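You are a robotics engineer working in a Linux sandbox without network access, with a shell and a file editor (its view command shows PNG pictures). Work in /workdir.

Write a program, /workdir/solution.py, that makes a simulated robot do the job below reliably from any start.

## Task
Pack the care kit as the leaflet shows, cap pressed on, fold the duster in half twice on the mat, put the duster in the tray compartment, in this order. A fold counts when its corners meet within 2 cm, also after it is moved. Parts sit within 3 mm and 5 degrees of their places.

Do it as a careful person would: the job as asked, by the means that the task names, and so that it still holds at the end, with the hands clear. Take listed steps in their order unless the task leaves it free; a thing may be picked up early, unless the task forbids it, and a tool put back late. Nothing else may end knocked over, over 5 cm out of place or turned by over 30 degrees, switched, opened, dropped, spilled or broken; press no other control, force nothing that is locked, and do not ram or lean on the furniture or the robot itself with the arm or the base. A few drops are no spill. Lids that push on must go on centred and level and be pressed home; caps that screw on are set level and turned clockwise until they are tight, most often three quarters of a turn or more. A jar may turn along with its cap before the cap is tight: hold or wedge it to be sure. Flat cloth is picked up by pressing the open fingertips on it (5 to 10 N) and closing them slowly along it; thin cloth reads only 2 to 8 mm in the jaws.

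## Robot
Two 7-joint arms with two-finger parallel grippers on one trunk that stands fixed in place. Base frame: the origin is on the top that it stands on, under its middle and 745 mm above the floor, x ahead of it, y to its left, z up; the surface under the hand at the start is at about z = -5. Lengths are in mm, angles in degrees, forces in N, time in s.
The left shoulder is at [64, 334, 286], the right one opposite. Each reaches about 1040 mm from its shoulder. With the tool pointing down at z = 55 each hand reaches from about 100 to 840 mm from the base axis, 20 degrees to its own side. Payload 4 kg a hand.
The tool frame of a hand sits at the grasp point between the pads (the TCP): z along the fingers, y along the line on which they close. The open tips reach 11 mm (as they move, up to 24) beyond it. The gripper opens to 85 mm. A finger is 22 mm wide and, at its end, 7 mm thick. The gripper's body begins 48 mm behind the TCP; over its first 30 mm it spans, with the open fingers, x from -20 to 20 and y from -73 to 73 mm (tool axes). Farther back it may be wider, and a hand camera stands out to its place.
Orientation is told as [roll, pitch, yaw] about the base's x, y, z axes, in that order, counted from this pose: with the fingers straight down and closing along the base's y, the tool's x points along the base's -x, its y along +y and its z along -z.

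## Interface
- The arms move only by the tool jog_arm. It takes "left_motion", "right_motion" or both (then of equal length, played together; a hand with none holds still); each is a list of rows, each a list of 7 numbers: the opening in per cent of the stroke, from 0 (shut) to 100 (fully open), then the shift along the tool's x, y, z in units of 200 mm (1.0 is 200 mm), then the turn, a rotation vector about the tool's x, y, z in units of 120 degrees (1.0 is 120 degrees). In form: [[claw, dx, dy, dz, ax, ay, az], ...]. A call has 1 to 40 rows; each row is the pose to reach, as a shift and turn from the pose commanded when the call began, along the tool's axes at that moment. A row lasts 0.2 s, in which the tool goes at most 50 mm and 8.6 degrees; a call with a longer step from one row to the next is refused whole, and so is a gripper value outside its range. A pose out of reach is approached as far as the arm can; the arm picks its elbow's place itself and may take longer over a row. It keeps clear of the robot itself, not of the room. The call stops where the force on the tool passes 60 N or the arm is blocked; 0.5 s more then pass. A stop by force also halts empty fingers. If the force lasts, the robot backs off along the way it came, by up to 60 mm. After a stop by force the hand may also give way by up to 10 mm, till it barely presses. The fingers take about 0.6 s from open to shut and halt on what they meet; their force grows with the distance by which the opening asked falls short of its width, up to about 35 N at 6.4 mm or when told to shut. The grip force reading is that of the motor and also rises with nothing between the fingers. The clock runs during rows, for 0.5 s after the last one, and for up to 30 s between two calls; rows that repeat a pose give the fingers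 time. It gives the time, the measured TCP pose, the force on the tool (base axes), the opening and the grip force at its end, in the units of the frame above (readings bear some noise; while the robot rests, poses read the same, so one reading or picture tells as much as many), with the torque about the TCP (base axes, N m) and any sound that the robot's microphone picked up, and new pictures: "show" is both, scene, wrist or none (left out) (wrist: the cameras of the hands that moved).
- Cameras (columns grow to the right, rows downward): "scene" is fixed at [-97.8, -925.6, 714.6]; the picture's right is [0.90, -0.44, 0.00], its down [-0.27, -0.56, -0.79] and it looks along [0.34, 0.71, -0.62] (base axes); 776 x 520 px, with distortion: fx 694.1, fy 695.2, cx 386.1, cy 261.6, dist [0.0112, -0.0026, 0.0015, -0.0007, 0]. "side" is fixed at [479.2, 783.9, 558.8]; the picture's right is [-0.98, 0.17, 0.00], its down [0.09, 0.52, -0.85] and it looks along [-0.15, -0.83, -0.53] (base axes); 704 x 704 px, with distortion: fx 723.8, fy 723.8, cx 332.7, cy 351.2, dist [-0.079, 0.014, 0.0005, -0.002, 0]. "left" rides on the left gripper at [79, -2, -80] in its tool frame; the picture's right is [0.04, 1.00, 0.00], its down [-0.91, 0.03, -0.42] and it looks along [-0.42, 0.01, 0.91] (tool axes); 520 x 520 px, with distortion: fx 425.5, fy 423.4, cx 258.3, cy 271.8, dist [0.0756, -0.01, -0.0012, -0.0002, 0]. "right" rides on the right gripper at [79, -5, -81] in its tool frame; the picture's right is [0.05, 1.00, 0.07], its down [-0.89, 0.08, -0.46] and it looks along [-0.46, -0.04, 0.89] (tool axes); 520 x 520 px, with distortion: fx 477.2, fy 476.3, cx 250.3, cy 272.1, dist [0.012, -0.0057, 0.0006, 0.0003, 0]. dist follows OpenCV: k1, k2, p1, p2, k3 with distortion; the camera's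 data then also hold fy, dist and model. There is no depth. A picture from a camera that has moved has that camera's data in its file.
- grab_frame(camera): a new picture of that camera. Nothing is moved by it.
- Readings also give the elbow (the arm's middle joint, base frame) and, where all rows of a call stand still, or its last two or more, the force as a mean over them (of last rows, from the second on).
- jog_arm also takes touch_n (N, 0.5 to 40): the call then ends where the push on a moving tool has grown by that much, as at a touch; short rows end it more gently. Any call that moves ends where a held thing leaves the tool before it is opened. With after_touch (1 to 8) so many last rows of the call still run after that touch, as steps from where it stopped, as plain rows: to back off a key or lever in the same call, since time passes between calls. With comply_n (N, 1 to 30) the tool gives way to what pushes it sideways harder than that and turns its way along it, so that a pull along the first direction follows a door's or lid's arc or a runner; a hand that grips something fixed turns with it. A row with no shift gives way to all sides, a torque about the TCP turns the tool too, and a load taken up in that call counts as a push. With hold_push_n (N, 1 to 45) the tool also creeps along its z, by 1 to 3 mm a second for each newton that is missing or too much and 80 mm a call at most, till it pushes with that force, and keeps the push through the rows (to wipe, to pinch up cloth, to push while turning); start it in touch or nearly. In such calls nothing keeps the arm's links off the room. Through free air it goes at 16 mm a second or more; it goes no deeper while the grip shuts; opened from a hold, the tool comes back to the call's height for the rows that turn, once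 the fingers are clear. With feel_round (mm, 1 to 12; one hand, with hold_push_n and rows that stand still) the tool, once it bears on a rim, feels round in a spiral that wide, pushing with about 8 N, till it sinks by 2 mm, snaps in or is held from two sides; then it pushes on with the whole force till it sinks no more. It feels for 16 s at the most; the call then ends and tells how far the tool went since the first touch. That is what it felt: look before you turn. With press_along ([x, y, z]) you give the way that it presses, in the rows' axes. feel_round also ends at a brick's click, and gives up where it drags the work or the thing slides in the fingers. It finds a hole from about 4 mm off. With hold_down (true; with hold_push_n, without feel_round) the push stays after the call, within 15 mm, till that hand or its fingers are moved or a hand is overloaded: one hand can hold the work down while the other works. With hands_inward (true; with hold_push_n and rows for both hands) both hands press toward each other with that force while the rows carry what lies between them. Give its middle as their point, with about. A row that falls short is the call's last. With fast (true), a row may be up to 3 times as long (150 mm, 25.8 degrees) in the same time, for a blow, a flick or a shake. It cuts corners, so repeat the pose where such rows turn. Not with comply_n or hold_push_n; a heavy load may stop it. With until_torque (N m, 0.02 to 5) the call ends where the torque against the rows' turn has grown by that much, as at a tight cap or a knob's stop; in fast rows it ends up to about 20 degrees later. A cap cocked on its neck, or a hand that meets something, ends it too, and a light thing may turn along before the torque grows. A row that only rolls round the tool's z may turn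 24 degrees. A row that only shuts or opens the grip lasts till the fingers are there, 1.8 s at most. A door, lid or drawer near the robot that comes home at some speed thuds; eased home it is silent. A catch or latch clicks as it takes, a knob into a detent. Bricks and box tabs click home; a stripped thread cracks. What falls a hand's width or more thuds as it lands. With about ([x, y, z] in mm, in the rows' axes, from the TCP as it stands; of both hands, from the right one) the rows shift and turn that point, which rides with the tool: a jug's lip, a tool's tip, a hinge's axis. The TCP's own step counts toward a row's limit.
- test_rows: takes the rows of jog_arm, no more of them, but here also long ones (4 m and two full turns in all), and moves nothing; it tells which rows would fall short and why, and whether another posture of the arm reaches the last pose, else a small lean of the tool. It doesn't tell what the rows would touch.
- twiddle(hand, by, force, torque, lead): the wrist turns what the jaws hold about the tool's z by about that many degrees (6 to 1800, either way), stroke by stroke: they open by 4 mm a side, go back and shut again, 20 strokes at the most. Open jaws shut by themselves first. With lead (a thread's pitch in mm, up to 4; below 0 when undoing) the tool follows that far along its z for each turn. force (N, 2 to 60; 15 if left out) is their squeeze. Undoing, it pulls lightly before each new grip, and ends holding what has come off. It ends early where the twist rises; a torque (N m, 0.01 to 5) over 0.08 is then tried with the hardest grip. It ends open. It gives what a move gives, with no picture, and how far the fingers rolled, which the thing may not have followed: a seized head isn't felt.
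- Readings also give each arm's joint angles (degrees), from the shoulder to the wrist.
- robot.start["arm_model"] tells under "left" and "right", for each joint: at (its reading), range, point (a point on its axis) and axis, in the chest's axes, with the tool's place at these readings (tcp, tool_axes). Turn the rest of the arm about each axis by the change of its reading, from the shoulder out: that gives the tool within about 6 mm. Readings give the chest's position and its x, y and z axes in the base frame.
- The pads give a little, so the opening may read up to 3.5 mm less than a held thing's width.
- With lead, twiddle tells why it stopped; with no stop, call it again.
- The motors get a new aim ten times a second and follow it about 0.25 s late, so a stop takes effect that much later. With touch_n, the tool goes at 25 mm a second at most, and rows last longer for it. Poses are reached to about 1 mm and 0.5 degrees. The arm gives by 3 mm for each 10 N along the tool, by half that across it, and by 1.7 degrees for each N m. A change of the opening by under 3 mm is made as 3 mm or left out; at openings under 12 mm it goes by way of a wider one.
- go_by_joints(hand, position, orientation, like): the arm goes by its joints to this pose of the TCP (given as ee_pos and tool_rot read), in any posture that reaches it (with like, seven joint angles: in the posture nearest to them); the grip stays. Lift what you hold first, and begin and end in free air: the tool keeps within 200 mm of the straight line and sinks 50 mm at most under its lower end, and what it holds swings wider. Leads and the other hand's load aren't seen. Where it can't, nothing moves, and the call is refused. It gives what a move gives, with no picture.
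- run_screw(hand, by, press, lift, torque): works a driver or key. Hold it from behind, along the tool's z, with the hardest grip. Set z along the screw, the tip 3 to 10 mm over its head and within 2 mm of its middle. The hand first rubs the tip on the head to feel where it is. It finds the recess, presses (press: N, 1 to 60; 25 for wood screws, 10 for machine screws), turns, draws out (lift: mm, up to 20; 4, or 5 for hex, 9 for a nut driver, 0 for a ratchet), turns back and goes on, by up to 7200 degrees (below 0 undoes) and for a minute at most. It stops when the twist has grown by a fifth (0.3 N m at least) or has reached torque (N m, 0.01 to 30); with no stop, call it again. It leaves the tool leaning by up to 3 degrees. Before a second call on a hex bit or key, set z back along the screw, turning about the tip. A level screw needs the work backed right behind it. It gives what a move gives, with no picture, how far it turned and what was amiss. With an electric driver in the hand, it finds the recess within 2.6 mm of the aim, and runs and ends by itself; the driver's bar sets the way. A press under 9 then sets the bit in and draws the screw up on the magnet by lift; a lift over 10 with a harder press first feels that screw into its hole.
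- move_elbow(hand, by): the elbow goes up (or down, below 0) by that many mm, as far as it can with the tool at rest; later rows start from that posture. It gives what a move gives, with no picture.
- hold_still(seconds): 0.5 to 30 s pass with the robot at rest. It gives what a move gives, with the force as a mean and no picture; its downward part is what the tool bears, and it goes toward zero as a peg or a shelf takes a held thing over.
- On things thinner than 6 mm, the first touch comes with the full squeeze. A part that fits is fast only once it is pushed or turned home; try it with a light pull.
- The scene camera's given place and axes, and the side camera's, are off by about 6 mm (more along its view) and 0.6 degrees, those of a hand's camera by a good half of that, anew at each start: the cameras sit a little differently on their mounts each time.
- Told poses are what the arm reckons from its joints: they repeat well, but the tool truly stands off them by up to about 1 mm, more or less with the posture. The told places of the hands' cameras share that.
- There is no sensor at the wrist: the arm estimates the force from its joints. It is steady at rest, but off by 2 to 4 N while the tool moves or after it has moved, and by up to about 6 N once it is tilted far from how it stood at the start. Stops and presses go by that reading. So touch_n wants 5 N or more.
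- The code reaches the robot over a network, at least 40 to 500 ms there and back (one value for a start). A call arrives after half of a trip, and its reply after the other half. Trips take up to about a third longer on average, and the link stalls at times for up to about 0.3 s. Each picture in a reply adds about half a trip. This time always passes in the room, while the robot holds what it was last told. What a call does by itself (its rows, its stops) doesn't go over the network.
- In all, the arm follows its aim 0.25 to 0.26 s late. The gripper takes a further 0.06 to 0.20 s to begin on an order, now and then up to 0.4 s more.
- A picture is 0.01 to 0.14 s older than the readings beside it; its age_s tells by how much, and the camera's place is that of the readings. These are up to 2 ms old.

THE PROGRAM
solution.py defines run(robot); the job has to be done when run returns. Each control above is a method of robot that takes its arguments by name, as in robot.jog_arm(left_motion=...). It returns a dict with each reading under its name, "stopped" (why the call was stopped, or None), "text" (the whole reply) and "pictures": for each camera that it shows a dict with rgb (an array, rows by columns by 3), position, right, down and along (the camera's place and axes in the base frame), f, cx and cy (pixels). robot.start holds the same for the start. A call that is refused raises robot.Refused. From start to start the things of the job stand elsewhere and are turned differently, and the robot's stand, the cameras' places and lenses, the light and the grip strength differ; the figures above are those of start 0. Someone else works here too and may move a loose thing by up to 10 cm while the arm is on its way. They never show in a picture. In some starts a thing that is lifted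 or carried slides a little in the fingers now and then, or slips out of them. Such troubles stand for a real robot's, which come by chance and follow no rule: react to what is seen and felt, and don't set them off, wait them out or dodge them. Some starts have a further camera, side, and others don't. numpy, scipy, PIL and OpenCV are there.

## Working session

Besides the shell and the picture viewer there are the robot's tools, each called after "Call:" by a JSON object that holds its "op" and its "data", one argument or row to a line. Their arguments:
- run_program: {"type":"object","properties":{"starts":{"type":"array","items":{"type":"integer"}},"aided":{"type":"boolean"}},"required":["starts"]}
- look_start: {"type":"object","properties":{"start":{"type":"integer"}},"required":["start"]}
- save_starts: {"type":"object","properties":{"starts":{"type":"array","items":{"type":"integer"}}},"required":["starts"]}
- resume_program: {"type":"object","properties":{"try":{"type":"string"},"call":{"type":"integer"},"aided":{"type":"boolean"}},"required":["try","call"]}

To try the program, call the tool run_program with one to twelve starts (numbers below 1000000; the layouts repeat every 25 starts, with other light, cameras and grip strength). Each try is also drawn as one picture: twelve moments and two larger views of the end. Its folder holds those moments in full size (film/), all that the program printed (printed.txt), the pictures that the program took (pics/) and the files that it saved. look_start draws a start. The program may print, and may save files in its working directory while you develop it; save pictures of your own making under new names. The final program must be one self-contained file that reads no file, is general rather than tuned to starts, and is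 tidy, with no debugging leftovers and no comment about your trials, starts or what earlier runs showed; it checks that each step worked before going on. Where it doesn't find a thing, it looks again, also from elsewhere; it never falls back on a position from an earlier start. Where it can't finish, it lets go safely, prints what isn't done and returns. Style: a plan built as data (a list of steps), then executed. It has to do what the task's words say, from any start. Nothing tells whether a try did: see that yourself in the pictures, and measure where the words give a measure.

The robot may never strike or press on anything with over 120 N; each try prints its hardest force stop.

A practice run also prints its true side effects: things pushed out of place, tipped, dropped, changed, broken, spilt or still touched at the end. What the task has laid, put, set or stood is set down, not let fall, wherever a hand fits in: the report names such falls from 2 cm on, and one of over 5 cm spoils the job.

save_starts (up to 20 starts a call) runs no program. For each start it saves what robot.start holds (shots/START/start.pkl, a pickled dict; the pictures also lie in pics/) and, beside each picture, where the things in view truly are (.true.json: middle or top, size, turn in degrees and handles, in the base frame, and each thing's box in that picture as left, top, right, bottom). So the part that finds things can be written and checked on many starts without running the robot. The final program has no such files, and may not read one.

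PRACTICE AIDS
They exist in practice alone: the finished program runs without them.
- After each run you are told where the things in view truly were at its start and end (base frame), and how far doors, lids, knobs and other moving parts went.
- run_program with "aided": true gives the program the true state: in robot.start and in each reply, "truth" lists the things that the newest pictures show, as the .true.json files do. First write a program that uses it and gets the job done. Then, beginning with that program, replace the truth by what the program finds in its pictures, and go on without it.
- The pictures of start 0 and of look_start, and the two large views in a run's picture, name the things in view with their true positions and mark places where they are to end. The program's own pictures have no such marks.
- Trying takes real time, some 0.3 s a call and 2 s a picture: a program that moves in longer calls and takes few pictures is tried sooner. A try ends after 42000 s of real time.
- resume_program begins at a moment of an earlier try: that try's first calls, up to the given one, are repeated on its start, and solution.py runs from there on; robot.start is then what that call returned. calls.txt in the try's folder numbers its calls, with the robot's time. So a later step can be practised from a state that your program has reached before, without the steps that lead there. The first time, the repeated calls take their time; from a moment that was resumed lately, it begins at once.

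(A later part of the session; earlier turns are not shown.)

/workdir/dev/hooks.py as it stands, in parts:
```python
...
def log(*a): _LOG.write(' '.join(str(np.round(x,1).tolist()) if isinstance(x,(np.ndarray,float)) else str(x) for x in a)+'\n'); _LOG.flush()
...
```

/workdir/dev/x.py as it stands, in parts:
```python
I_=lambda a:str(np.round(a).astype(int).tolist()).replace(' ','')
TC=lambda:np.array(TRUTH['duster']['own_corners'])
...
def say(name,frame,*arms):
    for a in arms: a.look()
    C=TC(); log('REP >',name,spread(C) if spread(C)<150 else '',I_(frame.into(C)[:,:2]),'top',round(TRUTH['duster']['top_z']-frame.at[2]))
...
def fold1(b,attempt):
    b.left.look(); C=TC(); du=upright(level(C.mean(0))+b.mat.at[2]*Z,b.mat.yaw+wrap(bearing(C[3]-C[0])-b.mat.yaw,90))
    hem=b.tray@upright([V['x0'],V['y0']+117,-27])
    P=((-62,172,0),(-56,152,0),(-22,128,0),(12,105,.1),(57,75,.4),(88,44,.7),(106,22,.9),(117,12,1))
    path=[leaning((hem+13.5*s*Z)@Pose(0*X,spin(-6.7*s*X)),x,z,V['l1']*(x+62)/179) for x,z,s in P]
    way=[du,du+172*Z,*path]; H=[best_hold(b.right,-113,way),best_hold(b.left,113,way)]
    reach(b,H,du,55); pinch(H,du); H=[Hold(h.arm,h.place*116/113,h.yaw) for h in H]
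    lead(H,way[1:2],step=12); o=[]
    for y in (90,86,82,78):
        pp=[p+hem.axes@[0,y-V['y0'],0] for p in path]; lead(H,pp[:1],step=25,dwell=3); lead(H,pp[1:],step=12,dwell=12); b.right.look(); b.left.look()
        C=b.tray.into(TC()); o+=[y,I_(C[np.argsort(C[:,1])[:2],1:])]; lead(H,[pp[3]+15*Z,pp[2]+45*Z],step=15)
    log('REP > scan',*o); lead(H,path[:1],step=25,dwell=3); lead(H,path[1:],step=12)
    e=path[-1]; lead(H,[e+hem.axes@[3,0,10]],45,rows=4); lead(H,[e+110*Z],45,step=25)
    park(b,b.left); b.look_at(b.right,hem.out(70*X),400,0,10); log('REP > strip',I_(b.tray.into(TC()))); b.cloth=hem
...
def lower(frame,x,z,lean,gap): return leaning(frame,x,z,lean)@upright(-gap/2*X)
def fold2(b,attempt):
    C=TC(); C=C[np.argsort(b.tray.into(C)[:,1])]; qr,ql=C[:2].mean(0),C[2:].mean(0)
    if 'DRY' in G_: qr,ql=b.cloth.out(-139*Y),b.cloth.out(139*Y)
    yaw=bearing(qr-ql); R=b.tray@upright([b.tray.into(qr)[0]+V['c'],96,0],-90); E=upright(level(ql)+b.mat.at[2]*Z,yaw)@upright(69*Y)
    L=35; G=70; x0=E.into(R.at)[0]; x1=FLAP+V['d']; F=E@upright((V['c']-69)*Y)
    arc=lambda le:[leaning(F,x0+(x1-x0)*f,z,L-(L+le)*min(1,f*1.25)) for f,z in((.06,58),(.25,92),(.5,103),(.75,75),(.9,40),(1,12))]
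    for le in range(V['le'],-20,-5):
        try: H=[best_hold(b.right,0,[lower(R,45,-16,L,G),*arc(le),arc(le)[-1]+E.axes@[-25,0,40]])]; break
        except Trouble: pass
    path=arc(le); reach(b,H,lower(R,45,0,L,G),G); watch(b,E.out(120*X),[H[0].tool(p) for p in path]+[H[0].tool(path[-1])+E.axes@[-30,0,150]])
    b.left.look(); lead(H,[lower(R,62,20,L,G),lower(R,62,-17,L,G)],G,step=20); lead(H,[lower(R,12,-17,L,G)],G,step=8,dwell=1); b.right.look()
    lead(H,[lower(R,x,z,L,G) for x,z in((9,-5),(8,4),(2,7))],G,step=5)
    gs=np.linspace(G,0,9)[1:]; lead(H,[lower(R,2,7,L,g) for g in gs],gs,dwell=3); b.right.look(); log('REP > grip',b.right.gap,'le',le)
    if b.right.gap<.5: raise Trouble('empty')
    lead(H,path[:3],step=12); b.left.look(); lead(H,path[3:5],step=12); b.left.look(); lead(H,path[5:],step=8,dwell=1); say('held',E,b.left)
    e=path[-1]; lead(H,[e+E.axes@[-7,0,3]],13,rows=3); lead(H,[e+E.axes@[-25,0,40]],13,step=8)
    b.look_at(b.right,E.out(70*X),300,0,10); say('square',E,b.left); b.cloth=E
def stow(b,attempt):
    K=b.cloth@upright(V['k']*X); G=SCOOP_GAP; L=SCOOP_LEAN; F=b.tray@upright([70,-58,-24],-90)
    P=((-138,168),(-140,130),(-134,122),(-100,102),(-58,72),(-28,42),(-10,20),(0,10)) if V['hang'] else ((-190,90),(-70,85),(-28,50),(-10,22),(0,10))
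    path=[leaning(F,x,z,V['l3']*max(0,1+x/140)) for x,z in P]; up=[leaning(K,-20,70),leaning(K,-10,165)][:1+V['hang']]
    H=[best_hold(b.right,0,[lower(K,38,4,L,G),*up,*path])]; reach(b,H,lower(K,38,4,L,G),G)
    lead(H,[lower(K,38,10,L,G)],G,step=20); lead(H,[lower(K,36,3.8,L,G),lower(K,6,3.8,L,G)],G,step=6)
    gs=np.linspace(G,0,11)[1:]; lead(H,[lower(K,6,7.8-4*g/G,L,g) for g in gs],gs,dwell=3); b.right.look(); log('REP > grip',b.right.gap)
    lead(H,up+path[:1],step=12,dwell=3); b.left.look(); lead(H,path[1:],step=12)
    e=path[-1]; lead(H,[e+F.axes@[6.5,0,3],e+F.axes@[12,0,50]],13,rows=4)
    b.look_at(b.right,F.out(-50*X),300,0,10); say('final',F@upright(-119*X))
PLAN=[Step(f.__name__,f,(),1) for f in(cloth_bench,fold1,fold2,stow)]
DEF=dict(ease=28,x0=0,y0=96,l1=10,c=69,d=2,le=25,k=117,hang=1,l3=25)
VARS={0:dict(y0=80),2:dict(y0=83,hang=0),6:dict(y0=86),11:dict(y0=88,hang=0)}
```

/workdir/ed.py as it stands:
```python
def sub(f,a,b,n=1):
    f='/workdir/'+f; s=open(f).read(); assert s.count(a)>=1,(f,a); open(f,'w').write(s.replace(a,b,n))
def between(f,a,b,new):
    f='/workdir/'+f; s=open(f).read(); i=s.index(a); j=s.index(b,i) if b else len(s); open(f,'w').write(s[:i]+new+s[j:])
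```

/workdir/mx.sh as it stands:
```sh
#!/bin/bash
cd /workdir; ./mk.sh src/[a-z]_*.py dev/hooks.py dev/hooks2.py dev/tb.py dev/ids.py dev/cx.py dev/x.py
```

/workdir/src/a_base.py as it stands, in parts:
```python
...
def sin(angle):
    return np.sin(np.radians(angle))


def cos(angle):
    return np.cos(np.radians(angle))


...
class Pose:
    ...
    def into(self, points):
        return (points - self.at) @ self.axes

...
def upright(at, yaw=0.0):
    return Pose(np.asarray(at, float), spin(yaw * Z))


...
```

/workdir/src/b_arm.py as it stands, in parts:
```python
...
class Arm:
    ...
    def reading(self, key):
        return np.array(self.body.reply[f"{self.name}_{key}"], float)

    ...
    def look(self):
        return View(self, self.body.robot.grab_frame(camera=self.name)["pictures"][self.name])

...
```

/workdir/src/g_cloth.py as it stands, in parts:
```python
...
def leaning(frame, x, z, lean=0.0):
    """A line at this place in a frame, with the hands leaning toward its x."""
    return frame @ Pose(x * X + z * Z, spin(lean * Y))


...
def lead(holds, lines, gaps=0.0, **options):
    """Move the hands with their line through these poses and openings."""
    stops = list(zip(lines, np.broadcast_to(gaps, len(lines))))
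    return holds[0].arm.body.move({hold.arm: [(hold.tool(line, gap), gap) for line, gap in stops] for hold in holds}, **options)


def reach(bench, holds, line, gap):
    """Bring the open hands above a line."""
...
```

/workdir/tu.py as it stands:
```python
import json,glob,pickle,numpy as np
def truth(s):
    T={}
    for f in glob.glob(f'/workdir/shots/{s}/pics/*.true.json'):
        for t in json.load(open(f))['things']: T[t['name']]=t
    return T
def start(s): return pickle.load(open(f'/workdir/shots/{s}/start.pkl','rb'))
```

```bash
cd /workdir && cat old/h_fold.py; cat pv.py cz.py dry.py | cut -c1-240
```

```text
# ---------------------------------------------------------------------------------------------
# The duster: folding and stowing
# ---------------------------------------------------------------------------------------------

def find_cloth(bench, face, distance):
    """Look from two sides for the cloth's upper face, round where it should be. Gives the views."""
    park(bench, bench.left)
    bench.right.set_gap(STROKE)
    for farther in (0, 170):
        middle = bench.cloth.out(face.spots.mean(0))
        views = [view for turn in (-35, 35) for view in bench.look_at(bench.right, middle, distance + farther, turn, 10)]
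        rests = [upright(bench.cloth.at[2] * Z, bench.cloth.yaw + turn) for turn in range(-40, 41, 2)]
        guesses = [bench.cloth] + seek(face, rests, views, middle, 350, 2)[:12] if views else []
        guesses = [guess for guess in guesses
                   if norm(guess.at - bench.cloth.at) < 160 and face.cover(guess, views, bench.cloth_tone) > 0.65]
        scored = best_fit(face, guesses[:6], views, (8, 8, 0, 0, 0, 4), reaches=(4, 3, 3))
        if scored and scored[0][1] > 0.3:
            bench.cloth = max(scored, key=lambda each: each[1] + face.cover(each[0], views))[0]
            return views
    raise Trouble(f"the {face.name} was not found")


def crease_of(hem, views, half):
    """The crease opposite a hem, where the blue mat shows beside it. Both have x along them and y toward the hem."""
    grid = np.stack(np.meshgrid(np.arange(-half, half + 1, 5), np.arange(-90, -190, -0.5), [0]), -1)[:, :, 0]
    points = hem.out(grid)
    blue = np.any([view.sees(points) & (sample(view.soft, view.project(points)) @ (Z - X) > 0) for view in views], 0)
    edge = grid[blue.argmax(0), np.arange(grid.shape[1])][blue.any(0)]
    if len(edge) < 10:
        raise Trouble("the crease of the duster does not show")
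    slope, height = siegelslopes(edge[:, 1], edge[:, 0])
    return hem @ upright(height * Y, bearing([1, slope]))


def corners_apart(hem, crease, half):
    """How far the corners of a hem are from those that the crease brings under them."""
    corners = np.outer([-half, half], X)
    under = crease.into(hem.out(corners - 2 * DUSTER_HALF * Y)) * [1, -1, 1]
    return norm(crease.out(under) - hem.out(corners)).max()


def reach(bench, carry, crease, gap):
    """Bring both open hands above a crease, the right one first."""
    if not carry.holds:
        raise Trouble("the duster is out of the hands' reach")
    for hold in sorted(carry.holds, key=lambda hold: hold.arm is bench.left):
        hold.arm.set_gap(gap)
        hold.arm.travel(hold.tool(crease, gap, back=90), bench.blocks(hold.arm))
    carry.lead([crease], gap, back=60, step=30, dwell=1)


def check_unmoved(bench, face):
    """See from near by that the cloth still lies where it was found."""
    views = [bench.right.look()]
    pose = fit(face, bench.cloth, views, (3, 3, 2, 0, 0, 1), reaches=(8, 5, 3), pivot=bench.cloth.into(bench.right.pose.at))
    if support(face, pose, views) < (0.05 if face is SQUARE else 0.2):
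        raise Trouble("the duster has been moved")


def ease(carry, rise):
    """Take the pressing hands up until they are free."""
    carry.move(lambda hold: [hold.arm.aim + rise * Z], rows=3, dwell=1)
    for arm in carry.arms:
        arm.aim = arm.pose


def pinch(carry):
    """Press the open fingertips on the cloth and close them slowly along it, which draws up a pleat."""
    carry.lead([carry.source], PINCH_GAP, back=20, step=30)
    carry.lead([carry.source], PINCH_GAP, back=4, step=8, dwell=1)
    carry.move(lambda hold: [hold.arm.aim], dwell=7, hold_push_n=8)
    for rows in (10, 2, 2):
        if carry.move(lambda hold: [(hold.arm.aim, 14)], rows=rows, dwell=1, hold_push_n=8):
            break
    pressed = {arm: arm.pose @ upright((tip_reach(arm.gap) - tip_reach(0)) * Z) for arm in carry.arms}
    ease(carry, 7)
    carry.move(lambda hold: [(pressed[hold.arm] + 2 * Z, 0)], rows=5, dwell=2)


def scoop_stop(crease, ahead, rise, gap):
    """Where the leaning hands are when their forward fingers skim the mat so far ahead of a crease."""
    return leaning(crease, ahead, 3.8 + rise, SCOOP_LEAN) @ upright(-gap / 2 * X), gap


def scoop(carry):
    """Slide the forward fingers under the crease and close the others down on it."""
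    def go(stops, **options):
        carry.move(lambda hold: [(hold.tool(*scoop_stop(carry.source, *stop)), stop[-1]) for stop in stops], **options)

    go([(38, 40, SCOOP_GAP), (38, 6, SCOOP_GAP)], step=20)
    go([(36, 0, SCOOP_GAP), (6, 0, SCOOP_GAP)], step=6)
    go([(6, 4 * share, SCOOP_GAP * (1 - share)) for share in np.linspace(0.1, 1, 10)], dwell=3)


def lay(carry, spread):
    above = carry.source + 150 * Z
    carry.lead([above], 0, spread, step=12)
    carry.lead([above.toward(carry.path[0], share) for share in np.linspace(0, 1, 19)[1:]], 0, spread, step=25, dwell=3)
    carry.lead(carry.path[1:], 0, spread, step=12)


def release(carry, spread):
    """Open by the forward fingers alone, since the others bear on the cloth, and rise."""
    end = carry.path[-1]
    carry.move(lambda hold: [(hold.tool(end + gap / 2 * unit(level(end.axes[:, 0])) + rise * Z, gap, spread, back), gap)
                             for gap, rise, back in ((13, 3, 0), (13, 50, 0))], rows=4)


def on_mat(bench, pose):
    return upright(level(pose.at) + bench.mat.at[2] * Z, bearing(pose.axes[:, 1]) - 90)


def fold_first(bench, attempt):
    bench.cloth = bench.mat + Z
    views = find_cloth(bench, DUSTER, 470)
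    bench.cloth_tone = np.median(DUSTER.yellowness(bench.cloth, views))
    carry = plan_first(bench, on_mat(bench, bench.cloth))
    reach(bench, carry, carry.source, PINCH_GAP)
    check_unmoved(bench, DUSTER)
    pinch(carry)
    lay(carry, 3)
    end = on_mat(bench, carry.path[-1])
    carry.lead([carry.path[-1] + end.axes @ [3, 0, 10]], 45, 3, rows=4)
    carry.lead([carry.path[-1] + 10 * Z], 45, 3, back=100, step=25)
    bench.cloth = end @ upright([-FIRST_LAY[-1][0], 0, 1], 90)


def fold_second(bench, attempt):
    views = find_cloth(bench, STRIP, 400)
    crease = crease_of(bench.cloth, views, 125)
    width = norm(crease_of(bench.cloth, views, 45).at - bench.cloth.at)
    carry = plan_second(bench, on_mat(bench, bench.cloth), width, square_places(bench))
    reach(bench, carry, carry.source, PINCH_GAP)
    check_unmoved(bench, STRIP)
    pinch(carry)
    lay(carry, 2)
    release(carry, 2)
    carry.lead([carry.path[-1] + 60 * Z], 20, 2, back=60)
    bench.cloth = on_mat(bench, carry.path[-1]) @ upright([-119, FOLDED / 2, 4])


def stow(bench, attempt):
    laid = bench.cloth
    find_cloth(bench, SQUARE, 300)
    if norm(bench.cloth.out(SQUARE.spots) - laid.out(SQUARE.spots)).max() > 22:
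        laid = bench.cloth
    crease = on_mat(bench, laid @ upright([119, -FOLDED / 2, 0]))
    carry = plan_last(bench, crease)
    reach(bench, carry, *scoop_stop(crease, 38, 0, SCOOP_GAP))
    check_unmoved(bench, SQUARE)
    scoop(carry)
    carry.lead([leaning(crease, -20, 70, 0)], step=12)
    lay(carry, 0)
    end = on_mat(bench, carry.path[-1])
    release(carry, 0)
    bench.cloth = end @ upright([-119, FOLDED / 2, 8])


def check_stowed(bench, attempt):
    find_cloth(bench, SQUARE, 300)


# pv.py run starts idx(from the first picture whose tag starts with key) size cols [crop]
import sys,pickle,cv2,numpy as np
run,starts,idx,size,cols=sys.argv[1],eval(sys.argv[2]),eval(sys.argv[3]),int(sys.argv[4]),int(sys.argv[5]); crop=eval(sys.argv[6]) if len(sys.argv)>6 else None; key=sys.argv[7] if len(sys.argv)>7 else 'exp'
ims=[]
for s in starts:
    D=[d for d in pickle.load(open(f'runs/{run}_start{s}/data.pkl','rb')) if key in d['tag']]
    for i in idx:
        im=cv2.imdecode(D[i]['pic']['rgb'],1)[...,::-1] if i<len(D) else np.zeros((520,520,3),np.uint8)
        if crop: im=im[crop[1]:crop[3],crop[0]:crop[2]]
        im=cv2.resize(np.ascontiguousarray(im),(size,size*im.shape[0]//im.shape[1]),interpolation=cv2.INTER_AREA); cv2.putText(im,f'{s}:{i}',(3,14),0,.5,(255,255,255),1); ims.append(im)
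ims+=[0*ims[0]]*(-len(ims)%cols)
cv2.imwrite('v/m.png',np.vstack([np.hstack(ims[i:i+cols]) for i in range(0,len(ims),cols)]))
# cz.py run starts idx : duster corners in the tray frame
import sys,pickle,numpy as np
for s in eval(sys.argv[2]):
    D=[d for d in pickle.load(open(f'runs/{sys.argv[1]}_start{s}/data.pkl','rb')) if (sys.argv[4] if len(sys.argv)>4 else 'fold') in d['tag']]
    S=pickle.load(open(f'runs/{sys.argv[1]}_start{s}/states.pkl','rb')); at,ax=list(S.values())[-1]['tray']
    for i in eval(sys.argv[3]):
        t=[t for t in D[i]['truth'] if t['name']=='duster']
        if t: print(s,i,str(np.round((np.array(t[0]['own_corners'])-at)@ax).astype(int).tolist()).replace(' ',''))
# dry run of solution.py with a fake robot (no physics, start pictures only)
import sys,os,traceback; sys.path.insert(0,'/workdir'); os.makedirs('/tmp/dry',exist_ok=True); os.chdir('/tmp/dry')
import tu
for n in eval(sys.argv[1]):
    G={'DRY':1}; exec(compile(open('/workdir/solution.py').read(),'solution.py','exec'),G); np=G['np']; Rotation=G['Rotation']; arms={}
    oi=G['Arm'].__init__
    def ni(s,body,name): arms[name]=s; oi(s,body,name)
    G['Arm'].__init__=ni
    class FR:
        class Refused(Exception): pass
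        def __init__(s): s.start=tu.start(n); s.start['truth']=list(tu.truth(n).values()); s.r={k:v for k,v in s.start.items() if k!='pictures'}; s.r.update(stopped=None,text=''); s.worst=99
        def grab_frame(s,camera): return s.start
        def setp(s,h,p):
            s.r[h+'_ee_pos']=p.at; s.r[h+'_tool_rot']=Rotation.from_matrix(p.axes@G['FINGERS_DOWN']).as_euler('xyz',degrees=True); s.r[h+'_joint angles']=arms[h].joints_for(p); s.worst=min(s.worst,arms[h].slack(p))
        def go_by_joints(s,hand,position,orientation,like): s.setp(hand,G['Pose'](np.array(position),Rotation.from_euler('xyz',orientation,degrees=True).as_matrix()@G['FINGERS_DOWN'])); return s.r
        def jog_arm(s,**k):
            for h in arms:
                if h+'_motion' in k: s.setp(h,arms[h].aim); s.r[h+'_finger_gap']=max(3,arms[h].aim_gap)
            return s.r
    r=FR(); G['run'](r); L=open('log.txt').read()
    print(n,'slack %.1f'%r.worst,[l[:150] for l in L.split('\n') if '!!' in l],L[L.index('CRASH'):][-500:] if 'CRASH' in L else '')
```

View /workdir/start0/pics/000_side.png

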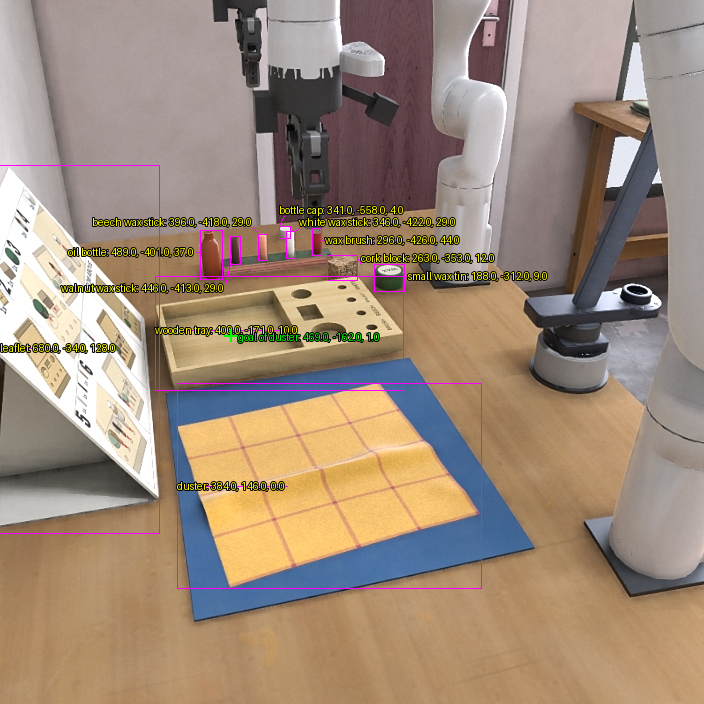

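View /workdir/v/m.png

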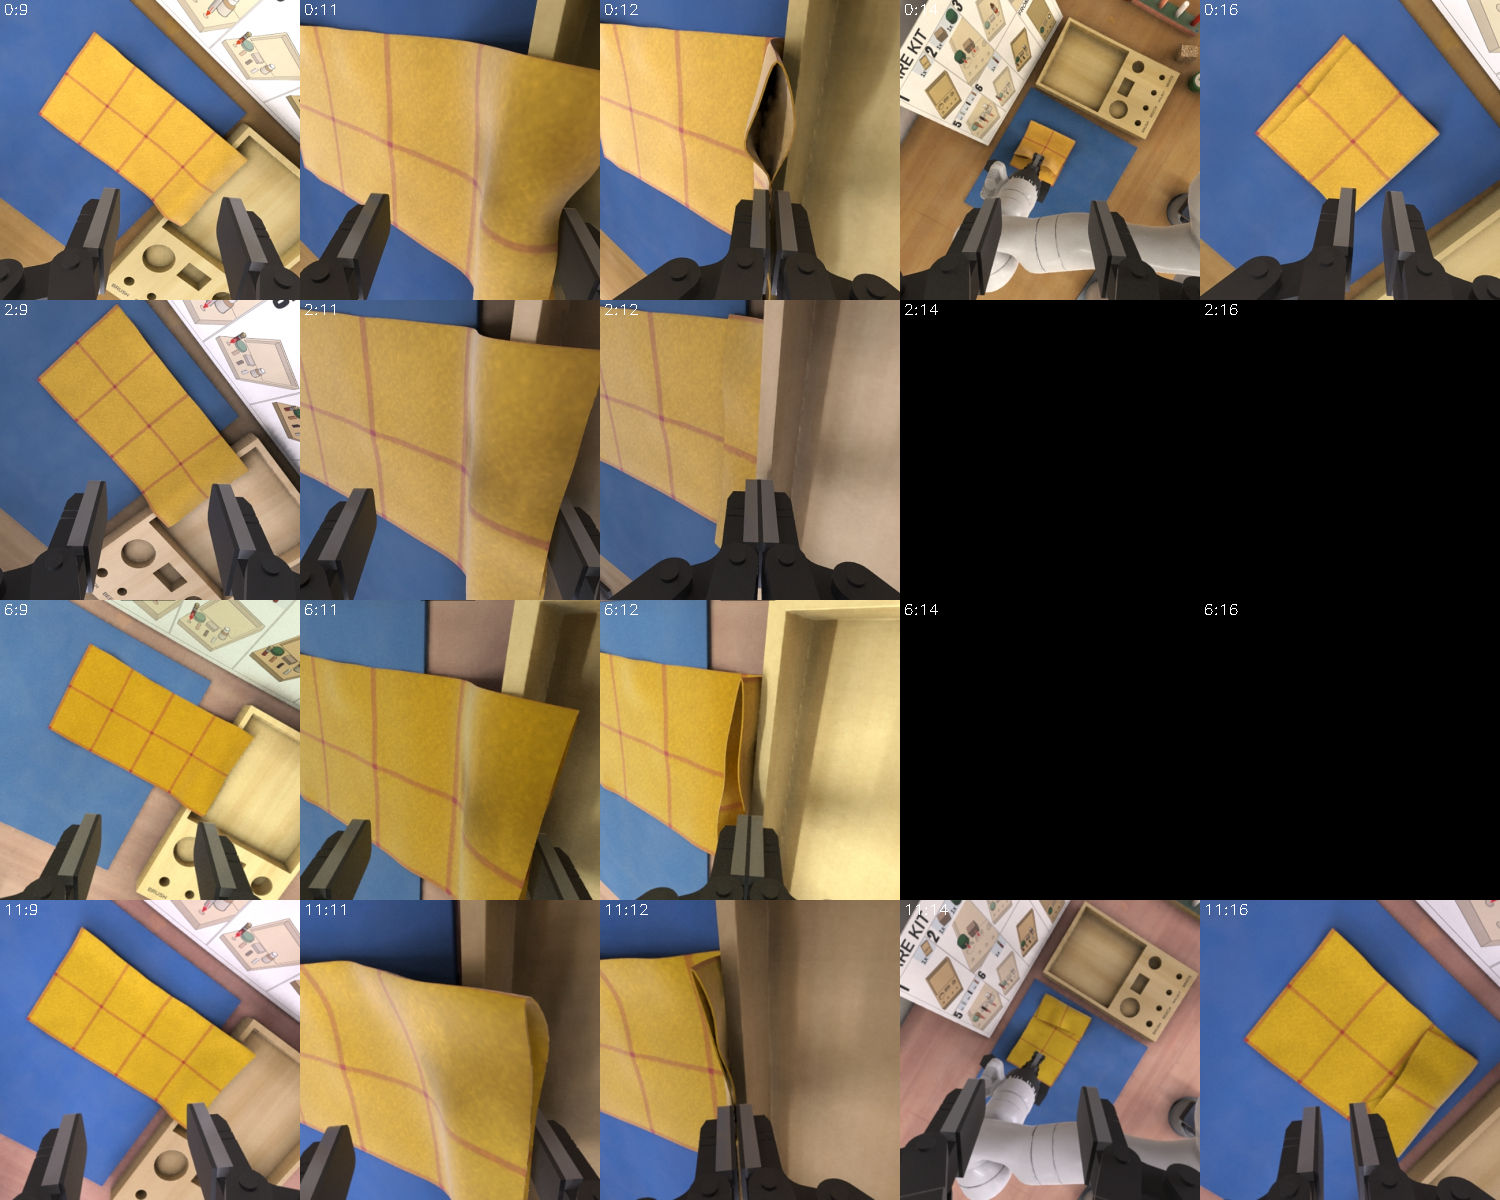

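```bash
cd /workdir && cat > t.py <<'E'
from ed import *
f='dev/x.py'
between(f,"    lead(H,way[1:2],step=12); o=[]","    e=path[-1]; lead(H,[e+hem.axes@[3,0,10]],45,rows=4)","""    lead(H,way[1:2],step=12); flat=b.tray@upright([V['x0'],b.tray.into(b.mat.at)[1],-27]); pp=[leaning(flat,x,z,V['l1']*(x+62)/179) for x,z,s in P]
    lead(H,pp[:1],step=25,dwell=3); lead(H,pp[1:],step=12,dwell=5); say('mat',flat,b.left,b.right); lead(H,[pp[3]+15*Z,pp[2]+45*Z],step=15)
    lead(H,path[:1],step=25,dwell=3); lead(H,path[1:],step=12)
""")
sub(f,"L=35; G=70;","L=V['L']; G=V['G'];")
between(f,"    path=arc(le); reach(b,H,lower(R,45,0,L,G),G)","    if b.right.gap<.5","""    path=arc(le); reach(b,H,lower(R,45,0,L,G),G); zl=-23+max(7.5*sin(L),14*sin(L)-6*cos(L)); ux,uz=V['ux'],V['uz']; g=(uz-zl)/sin(L); xl=ux+g*cos(L)
    lead(H,[lower(R,62,20,L,G),lower(R,62,zl,L,G)],G,step=20); lead(H,[lower(R,xl,zl,L,G)],G,step=8,dwell=1); b.right.look()
    lead(H,[lower(R,xl,zl,L,g)],g,rows=4,dwell=1); b.right.look(); f=b.right.reading('force')
    lead(H,[lower(R,ux,uz,L,0)],0,rows=V['n'],dwell=3); b.right.look(); log('REP > grip',b.right.gap,'le',le,f,b.right.reading('force'))
""")
sub(f,"lead(H,path[:3],step=12); b.left.look(); lead(H,path[3:5],step=12); b.left.look(); lead(H,path[5:],step=8,dwell=1); say('held',E,b.left)","lead(H,path[:3],step=12); b.right.look(); lead(H,path[3:5],step=12); lead(H,path[5:],step=8,dwell=1); say('held',E,b.right)")
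sub(f,"say('square',E,b.left)","say('square',E)")
sub(f,"step=12,dwell=3); b.left.look(); lead(H,path[1:],step=12)","step=12,dwell=3); b.right.look(); log('REP > hung',I_(F.into(TC())-F.into(path[0].at))); lead(H,path[1:],step=12)")
between(f,"DEF=dict(","VARS={","DEF=dict(ease=28,x0=0,y0=81,l1=10,c=69,d=-3,le=25,k=117,hang=1,l3=25,L=50,G=50,ux=3,uz=5,n=5)\n")
s=open(f).read(); s=s[:s.index('VARS={')]+"VARS={0:dict(),2:dict(hang=0),6:dict(y0=84),11:dict(y0=84,hang=0),1:dict(L=42),4:dict(L=42,y0=79,hang=0),5:dict(L=56,n=3),7:dict(uz=3.5,hang=0)}\n"; open(f,'w').write(s)
E
python3 t.py; cat ed.py; ./mx.sh; python3 dry.py '(0,2,5,6,12)' 2>/dev/null
```

```text
def sub(f,a,b,n=1):
    f='/workdir/'+f; s=open(f).read(); assert s.count(a)>=1,(f,a); open(f,'w').write(s.replace(a,b,n))
def between(f,a,b,new):
    f='/workdir/'+f; s=open(f).read(); i=s.index(a); j=s.index(b,i) if b else len(s); open(f,'w').write(s[:i]+new+s[j:])
0 slack 7.3 [] 
2 slack 5.2 [] 
5 slack -2.4 [] 
6 slack 11.8 [] 
12 slack 2.1 [] 
```

Call:
{"op": "run_program", "data": {
  "starts": [0,2,6,11,1,4,5,7],
  "aided": true
}}

```text
start 0: the program ran to its end; ended at 135 s after 63 calls; force stops 0; side effects: none; picture: runs/048_start0/film.png
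truly, at the start (base frame, mm): small wax tin middle [188.0, -312.0, 9.0], turned 12.0 degrees; cork block middle [263.0, -353.0, 12.0], turned -151.0 degrees; oil bottle middle [489.0, -401.0, 37.0], turned 14.0 degrees; wax brush middle [296.0, -426.0, 44.0], turned -85.0 degrees; beech wax stick middle [396.0, -418.0, 29.0], turned -85.0 degrees; walnut wax stick middle [446.0, -413.0, 29.0], turned -85.0 degrees; white wax stick middle [346.0, -422.0, 29.0], turned -85.0 degrees; bottle cap middle [341.0, -558.0, 4.0], turned 50.0 degrees; duster middle [384.0, 146.0, 0.0], its own corners [[222.0, 251.0, -1.0], [274.0, -15.0, -1.0], [547.0, 39.0, -1.0], [495.0, 305.0, -1.0]], 99% lying open; mat top [373.0, 133.0, -2.0], turned -85.0 degrees; tray compartment top [469.0, -162.0, 1.0], turned -82.0 degrees; wooden tray middle [400.0, -171.0, 10.0], turned -82.0 degrees; leaflet middle [680.0, -34.0, 128.0], turned -85.0 degrees
truly, at the end (base frame, mm): small wax tin middle [188.0, -312.0, 9.0], turned 12.0 degrees; cork block middle [263.0, -353.0, 12.0], turned -151.0 degrees; oil bottle middle [489.0, -401.0, 37.0], turned 14.0 degrees; wax brush middle [296.0, -426.0, 44.0], turned -85.0 degrees; beech wax stick middle [396.0, -418.0, 29.0], turned -85.0 degrees; walnut wax stick middle [446.0, -413.0, 29.0], turned -85.0 degrees; white wax stick middle [346.0, -422.0, 29.0], turned -85.0 degrees; bottle cap middle [341.0, -558.0, 4.0], turned 50.0 degrees; duster middle [466.0, -169.0, 4.0], its own corners [[395.0, -109.0, 3.0], [394.0, -106.0, 4.0], [395.0, -108.0, 5.0], [394.0, -118.0, 2.0]], 26% lying open; mat top [373.0, 133.0, -2.0], turned -85.0 degrees; tray compartment top [469.0, -162.0, 1.0], turned -82.0 degrees; wooden tray middle [400.0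, -171.0, 10.0], turned -82.0 degrees; leaflet middle [680.0, -34.0, 128.0], turned -85.0 degrees

start 2: the program ran to its end; ended at 141 s after 63 calls; force stops 0; side effects: none; picture: runs/048_start2/film.png
truly, at the start (base frame, mm): small wax tin middle [345.0, -414.0, 9.0], turned 54.0 degrees; cork block middle [473.0, -327.0, 12.0], turned -104.0 degrees; oil bottle middle [171.0, -362.0, 37.0], turned 139.0 degrees; wax brush middle [299.0, -345.0, 44.0], turned -90.0 degrees; beech wax stick middle [349.0, -345.0, 29.0], turned -90.0 degrees; walnut wax stick middle [249.0, -345.0, 29.0], turned -90.0 degrees; white wax stick middle [399.0, -345.0, 29.0], turned -90.0 degrees; bottle cap middle [255.0, -433.0, 4.0], turned -122.0 degrees; duster middle [385.0, 226.0, 0.0], its own corners [[237.0, 350.0, -1.0], [257.0, 80.0, -1.0], [534.0, 101.0, -1.0], [514.0, 371.0, -1.0]], 99% lying open; mat top [374.0, 205.0, -2.0], turned -90.0 degrees; tray compartment top [446.0, -110.0, 1.0], turned -92.0 degrees; wooden tray middle [376.0, -107.0, 10.0], turned -92.0 degrees; leaflet middle [660.0, 20.0, 128.0], turned -91.0 degrees
truly, at the end (base frame, mm): small wax tin middle [345.0, -414.0, 9.0], turned 54.0 degrees; cork block middle [473.0, -327.0, 12.0], turned -104.0 degrees; oil bottle middle [171.0, -362.0, 37.0], turned 139.0 degrees; wax brush middle [299.0, -345.0, 44.0], turned -90.0 degrees; beech wax stick middle [349.0, -345.0, 29.0], turned -90.0 degrees; walnut wax stick middle [249.0, -345.0, 29.0], turned -90.0 degrees; white wax stick middle [399.0, -345.0, 29.0], turned -90.0 degrees; bottle cap middle [255.0, -433.0, 4.0], turned -122.0 degrees; duster middle [444.0, -110.0, 4.0], its own corners [[383.0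, -41.0, 3.0], [385.0, -37.0, 3.0], [389.0, -38.0, 5.0], [383.0, -44.0, 2.0]], 27% lying open; mat top [374.0, 205.0, -2.0], turned -90.0 degrees; tray compartment top [446.0, -110.0, 1.0], turned -92.0 degrees; wooden tray middle [376.0, -107.0, 10.0], turned -92.0 degrees; leaflet middle [660.0, 20.0, 128.0], turned -91.0 degrees

start 6: the program ran to its end; ended at 151 s after 63 calls; force stops 0; side effects: ck duster is still touched; picture: runs/048_start6/film.png
truly, at the start (base frame, mm): small wax tin middle [123.0, -623.0, 7.0], turned -41.0 degrees; cork block middle [447.0, -633.0, 10.0], turned -60.0 degrees; oil bottle middle [256.0, -679.0, 35.0], turned -60.0 degrees; wax brush middle [383.0, -582.0, 42.0], turned -92.0 degrees; beech wax stick middle [233.0, -578.0, 27.0], turned -92.0 degrees; walnut wax stick middle [333.0, -581.0, 27.0], turned -92.0 degrees; white wax stick middle [283.0, -579.0, 27.0], turned -92.0 degrees; bottle cap middle [562.0, -585.0, 2.0], turned 167.0 degrees; duster middle [356.0, -42.0, -2.0], its own corners [[204.0, 78.0, -3.0], [231.0, -191.0, -3.0], [507.0, -164.0, -3.0], [481.0, 106.0, -3.0]], 99% lying open; mat top [375.0, -32.0, -4.0], turned -92.0 degrees; tray compartment top [432.0, -381.0, -1.0], turned -93.0 degrees; leaflet middle [662.0, -246.0, 126.0], turned -92.0 degrees; wooden tray middle [362.0, -378.0, 8.0], turned -93.0 degrees
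truly, at the end (base frame, mm): small wax tin middle [123.0, -623.0, 7.0], turned -41.0 degrees; cork block middle [447.0, -633.0, 10.0], turned -60.0 degrees; oil bottle middle [256.0, -679.0, 35.0], turned -60.0 degrees; wax brush middle [383.0, -582.0, 42.0], turned -92.0 degrees; beech wax stick middle [233.0, -578.0, 27.0], turned -92.0 degrees; walnut wax stick middle [333.0, -581.0, 27.0], turned -92.0 degrees; white wax stick middle [283.0, -579.0, 27.0], turned -92.0 degrees; bottle cap middle [562.0, -585.0, 2.0], turned 167.0 degrees; duster middle [414.0, -391.0, 92.0], its own corners [[473.0, -437.0, 2.0], [468.0, -345.0, 0.0], [381.0, -364.0, 55.0], [359.0, -388.0, 45.0]], 17% lying open; mat top [375.0, -32.0, -4.0], turned -92.0 degrees; tray compartment top [432.0, -381.0, -1.0], turned -93.0 degrees; wooden tray middle [362.0, -378.0, 8.0], turned -93.0 degrees; leaflet middle [662.0, -246.0, 126.0], turned -92.0 degrees

start 11: the program ran to its end; ended at 133 s after 63 calls; force stops 0; side effects: none; picture: runs/048_start11/film.png
truly, at the start (base frame, mm): small wax tin middle [157.0, -412.0, 13.0], turned -25.0 degrees; cork block middle [260.0, -516.0, 16.0], turned -180.0 degrees; oil bottle middle [401.0, -535.0, 41.0], turned -59.0 degrees; wax brush middle [425.0, -431.0, 48.0], turned -86.0 degrees; beech wax stick middle [375.0, -435.0, 33.0], turned -86.0 degrees; walnut wax stick middle [276.0, -442.0, 33.0], turned -86.0 degrees; white wax stick middle [325.0, -439.0, 33.0], turned -86.0 degrees; bottle cap middle [596.0, -407.0, 7.0], turned 150.0 degrees; duster middle [351.0, 134.0, 3.0], its own corners [[195.0, 248.0, 2.0], [233.0, -20.0, 2.0], [508.0, 19.0, 2.0], [470.0, 287.0, 2.0]], 99% lying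 open; mat top [358.0, 116.0, 2.0], turned -86.0 degrees; tray compartment top [445.0, -186.0, 5.0], turned -86.0 degrees; wooden tray middle [375.0, -191.0, 14.0], turned -86.0 degrees; leaflet middle [666.0, -66.0, 131.0], turned -86.0 degrees
truly, at the end (base frame, mm): small wax tin middle [157.0, -412.0, 13.0], turned -25.0 degrees; cork block middle [260.0, -516.0, 16.0], turned -180.0 degrees; oil bottle middle [401.0, -535.0, 41.0], turned -59.0 degrees; wax brush middle [425.0, -431.0, 48.0], turned -86.0 degrees; beech wax stick middle [375.0, -435.0, 33.0], turned -86.0 degrees; walnut wax stick middle [276.0, -442.0, 33.0], turned -86.0 degrees; white wax stick middle [325.0, -439.0, 33.0], turned -86.0 degrees; bottle cap middle [596.0, -407.0, 7.0], turned 150.0 degrees; duster middle [442.0, -190.0, 7.0], its own corners [[376.0, -126.0, 6.0], [373.0, -125.0, 7.0], [375.0, -128.0, 8.0], [375.0, -130.0, 5.0]], 26% lying open; mat top [358.0, 116.0, 2.0], turned -86.0 degrees; tray compartment top [445.0, -186.0, 5.0], turned -86.0 degrees; wooden tray middle [375.0, -191.0, 14.0], turned -86.0 degrees; leaflet middle [666.0, -66.0, 131.0], turned -86.0 degrees

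start 1: the program ran to its end; ended at 175 s after 63 calls; force stops 0; side effects: none; picture: runs/048_start1/film.png
truly, at the start (base frame, mm): small wax tin middle [361.0, -411.0, 13.0], turned 154.0 degrees; cork block middle [204.0, -286.0, 16.0], turned -180.0 degrees; oil bottle middle [379.0, -287.0, 41.0], turned -136.0 degrees; wax brush middle [241.0, -361.0, 48.0], turned -92.0 degrees; beech wax stick middle [391.0, -367.0, 33.0], turned -92.0 degrees; walnut wax stick middle [341.0, -365.0, 33.0], turned -92.0 degrees; white wax stick middle [291.0, -363.0, 33.0], turned -92.0 degrees; bottle cap middle [134.0, -371.0, 8.0], turned -102.0 degrees; duster middle [373.0, 199.0, 3.0], its own corners [[229.0, 327.0, 3.0], [240.0, 57.0, 3.0], [518.0, 69.0, 3.0], [506.0, 340.0, 3.0]], 99% lying open; mat top [386.0, 184.0, 2.0], turned -92.0 degrees; tray compartment top [447.0, -146.0, 5.0], turned -93.0 degrees; leaflet middle [667.0, -22.0, 132.0], turned -92.0 degrees; wooden tray middle [377.0, -143.0, 14.0], turned -93.0 degrees
truly, at the end (base frame, mm): small wax tin middle [361.0, -411.0, 13.0], turned 154.0 degrees; cork block middle [204.0, -286.0, 16.0], turned -180.0 degrees; oil bottle middle [379.0, -287.0, 41.0], turned -136.0 degrees; wax brush middle [241.0, -361.0, 48.0], turned -92.0 degrees; beech wax stick middle [391.0, -367.0, 33.0], turned -92.0 degrees; walnut wax stick middle [341.0, -365.0, 33.0], turned -92.0 degrees; white wax stick middle [291.0, -363.0, 33.0], turned -92.0 degrees; bottle cap middle [134.0, -371.0, 8.0], turned -102.0 degrees; duster middle [444.0, -160.0, 8.0], its own corners [[384.0, -88.0, 6.0], [385.0, -86.0, 6.0], [379.0, -97.0, 7.0], [411.0, -108.0, 6.0]], 27% lying open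; mat top [386.0, 184.0, 2.0], turned -92.0 degrees; tray compartment top [447.0, -146.0, 5.0], turned -93.0 degrees; wooden tray middle [377.0, -143.0, 14.0], turned -93.0 degrees; leaflet middle [667.0, -22.0, 132.0], turned -92.0 degrees

start 4: the program ran to its end; ended at 140 s after 63 calls; force stops 0; side effects: none; picture: runs/048_start4/film.png
truly, at the start (base frame, mm): small wax tin middle [421.0, -529.0, 5.0], turned 125.0 degrees; cork block middle [170.0, -346.0, 8.0], turned 2.0 degrees; oil bottle middle [520.0, -362.0, 33.0], turned 131.0 degrees; wax brush middle [351.0, -398.0, 40.0], turned -86.0 degrees; beech wax stick middle [401.0, -395.0, 25.0], turned -86.0 degrees; walnut wax stick middle [301.0, -402.0, 25.0], turned -86.0 degrees; white wax stick middle [251.0, -405.0, 25.0], turned -86.0 degrees; bottle cap middle [361.0, -294.0, -1.0], turned -158.0 degrees; duster middle [326.0, 177.0, -5.0], its own corners [[166.0, 286.0, -6.0], [212.0, 20.0, -6.0], [486.0, 67.0, -6.0], [439.0, 334.0, -6.0]], 99% lying open; mat top [338.0, 152.0, -6.0], turned -86.0 degrees; tray compartment top [425.0, -162.0, -3.0], turned -86.0 degrees; wooden tray middle [355.0, -167.0, 6.0], turned -86.0 degrees; leaflet middle [636.0, -44.0, 123.0], turned -88.0 degrees
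truly, at the end (base frame, mm): small wax tin middle [421.0, -529.0, 5.0], turned 125.0 degrees; cork block middle [170.0, -346.0, 8.0], turned 2.0 degrees; oil bottle middle [520.0, -362.0, 33.0], turned 131.0 degrees; wax brush middle [351.0, -398.0, 40.0], turned -86.0 degrees; beech wax stick middle [401.0, -395.0, 25.0], turned -86.0 degrees; walnut wax stick middle [301.0, -402.0, 25.0], turned -86.0 degrees; white wax stick middle [251.0, -405.0, 25.0], turned -86.0 degrees; bottle cap middle [361.0, -294.0, -1.0], turned -158.0 degrees; duster middle [423.0, -167.0, 0.0], its own corners [[356.0, -104.0, -2.0], [356.0, -101.0, -1.0], [358.0, -103.0, 0.0], [356.0, -107.0, -3.0]], 27% lying open; mat top [338.0, 152.0, -6.0], turned -86.0 degrees; tray compartment top [425.0, -161.0, -3.0], turned -85.0 degrees; wooden tray middle [355.0, -166.0, 6.0], turned -85.0 degrees; leaflet middle [636.0, -44.0, 123.0], turned -88.0 degrees

start 5: the program ran to its end; ended at 172 s after 64 calls; force stops 0; side effects: none; picture: runs/048_start5/film.png
truly, at the start (base frame, mm): small wax tin middle [502.0, -208.0, 12.0], turned 178.0 degrees; cork block middle [349.0, -372.0, 15.0], turned -129.0 degrees; oil bottle middle [574.0, -225.0, 40.0], turned 164.0 degrees; wax brush middle [331.0, -317.0, 47.0], turned -84.0 degrees; beech wax stick middle [381.0, -312.0, 32.0], turned -84.0 degrees; walnut wax stick middle [282.0, -322.0, 32.0], turned -84.0 degrees; white wax stick middle [431.0, -306.0, 32.0], turned -84.0 degrees; bottle cap middle [258.0, -371.0, 6.0], turned 93.0 degrees; duster middle [331.0, 259.0, 2.0], its own corners [[161.0, 352.0, 1.0], [233.0, 91.0, 1.0], [501.0, 165.0, 1.0], [429.0, 427.0, 1.0]], 99% lying open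; mat top [346.0, 238.0, 1.0], turned -84.0 degrees; tray compartment top [446.0, -64.0, 4.0], turned -81.0 degrees; leaflet middle [660.0, 66.0, 131.0], turned -84.0 degrees; wooden tray middle [377.0, -75.0, 13.0], turned -81.0 degrees
truly, at the end (base frame, mm): small wax tin middle [502.0, -208.0, 12.0], turned 178.0 degrees; cork block middle [349.0, -372.0, 15.0], turned -129.0 degrees; oil bottle middle [574.0, -225.0, 40.0], turned 164.0 degrees; wax brush middle [331.0, -317.0, 47.0], turned -84.0 degrees; beech wax stick middle [381.0, -312.0, 32.0], turned -84.0 degrees; walnut wax stick middle [282.0, -322.0, 32.0], turned -84.0 degrees; white wax stick middle [431.0, -306.0, 32.0], turned -84.0 degrees; bottle cap middle [258.0, -371.0, 6.0], turned 93.0 degrees; duster middle [435.0, -69.0, 7.0], its own corners [[364.0, -12.0, 5.0], [358.0, -8.0, 7.0], [361.0, -14.0, 16.0], [372.0, -18.0, 4.0]], 27% lying open; mat top [346.0, 238.0, 1.0], turned -84.0 degrees; tray compartment top [446.0, -64.0, 4.0], turned -81.0 degrees; wooden tray middle [377.0, -75.0, 13.0], turned -81.0 degrees; leaflet middle [660.0, 66.0, 131.0], turned -84.0 degrees

start 7: the program ran to its end; ended at 163 s after 63 calls; force stops 0; side effects: none; picture: runs/048_start7/film.png
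truly, at the start (base frame, mm): small wax tin middle [237.0, -485.0, 5.0], turned 178.0 degrees; cork block middle [141.0, -407.0, 8.0], turned 171.0 degrees; oil bottle middle [282.0, -328.0, 33.0], turned 82.0 degrees; wax brush middle [314.0, -399.0, 40.0], turned -84.0 degrees; beech wax stick middle [265.0, -404.0, 25.0], turned -84.0 degrees; walnut wax stick middle [414.0, -389.0, 25.0], turned -84.0 degrees; white wax stick middle [364.0, -394.0, 25.0], turned -84.0 degrees; bottle cap middle [397.0, -294.0, 0.0], turned 71.0 degrees; duster middle [328.0, 136.0, -5.0], its own corners [[173.0, 252.0, -5.0], [208.0, -16.0, -5.0], [483.0, 19.0, -5.0], [448.0, 288.0, -5.0]], 100% lying open; mat top [332.0, 156.0, -6.0], turned -84.0 degrees; tray compartment top [429.0, -149.0, -3.0], turned -85.0 degrees; wooden tray middle [359.0, -155.0, 6.0], turned -85.0 degrees; leaflet middle [645.0, -18.0, 124.0], turned -84.0 degrees
truly, at the end (base frame, mm): small wax tin middle [237.0, -485.0, 5.0], turned 178.0 degrees; cork block middle [141.0, -407.0, 8.0], turned 171.0 degrees; oil bottle middle [282.0, -328.0, 33.0], turned 82.0 degrees; wax brush middle [314.0, -399.0, 40.0], turned -84.0 degrees; beech wax stick middle [265.0, -404.0, 25.0], turned -84.0 degrees; walnut wax stick middle [414.0, -389.0, 25.0], turned -84.0 degrees; white wax stick middle [364.0, -394.0, 25.0], turned -84.0 degrees; bottle cap middle [397.0, -294.0, 0.0], turned 71.0 degrees; duster middle [425.0, -152.0, 0.0], its own corners [[356.0, -92.0, -1.0], [352.0, -92.0, 0.0], [358.0, -90.0, 0.0], [356.0, -96.0, -2.0]], 27% lying open; mat top [332.0, 156.0, -6.0], turned -84.0 degrees; tray compartment top [429.0, -149.0, -3.0], turned -85.0 degrees; wooden tray middle [359.0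, -155.0, 6.0], turned -85.0 degrees; leaflet middle [645.0, -18.0, 124.0], turned -84.0 degrees
```

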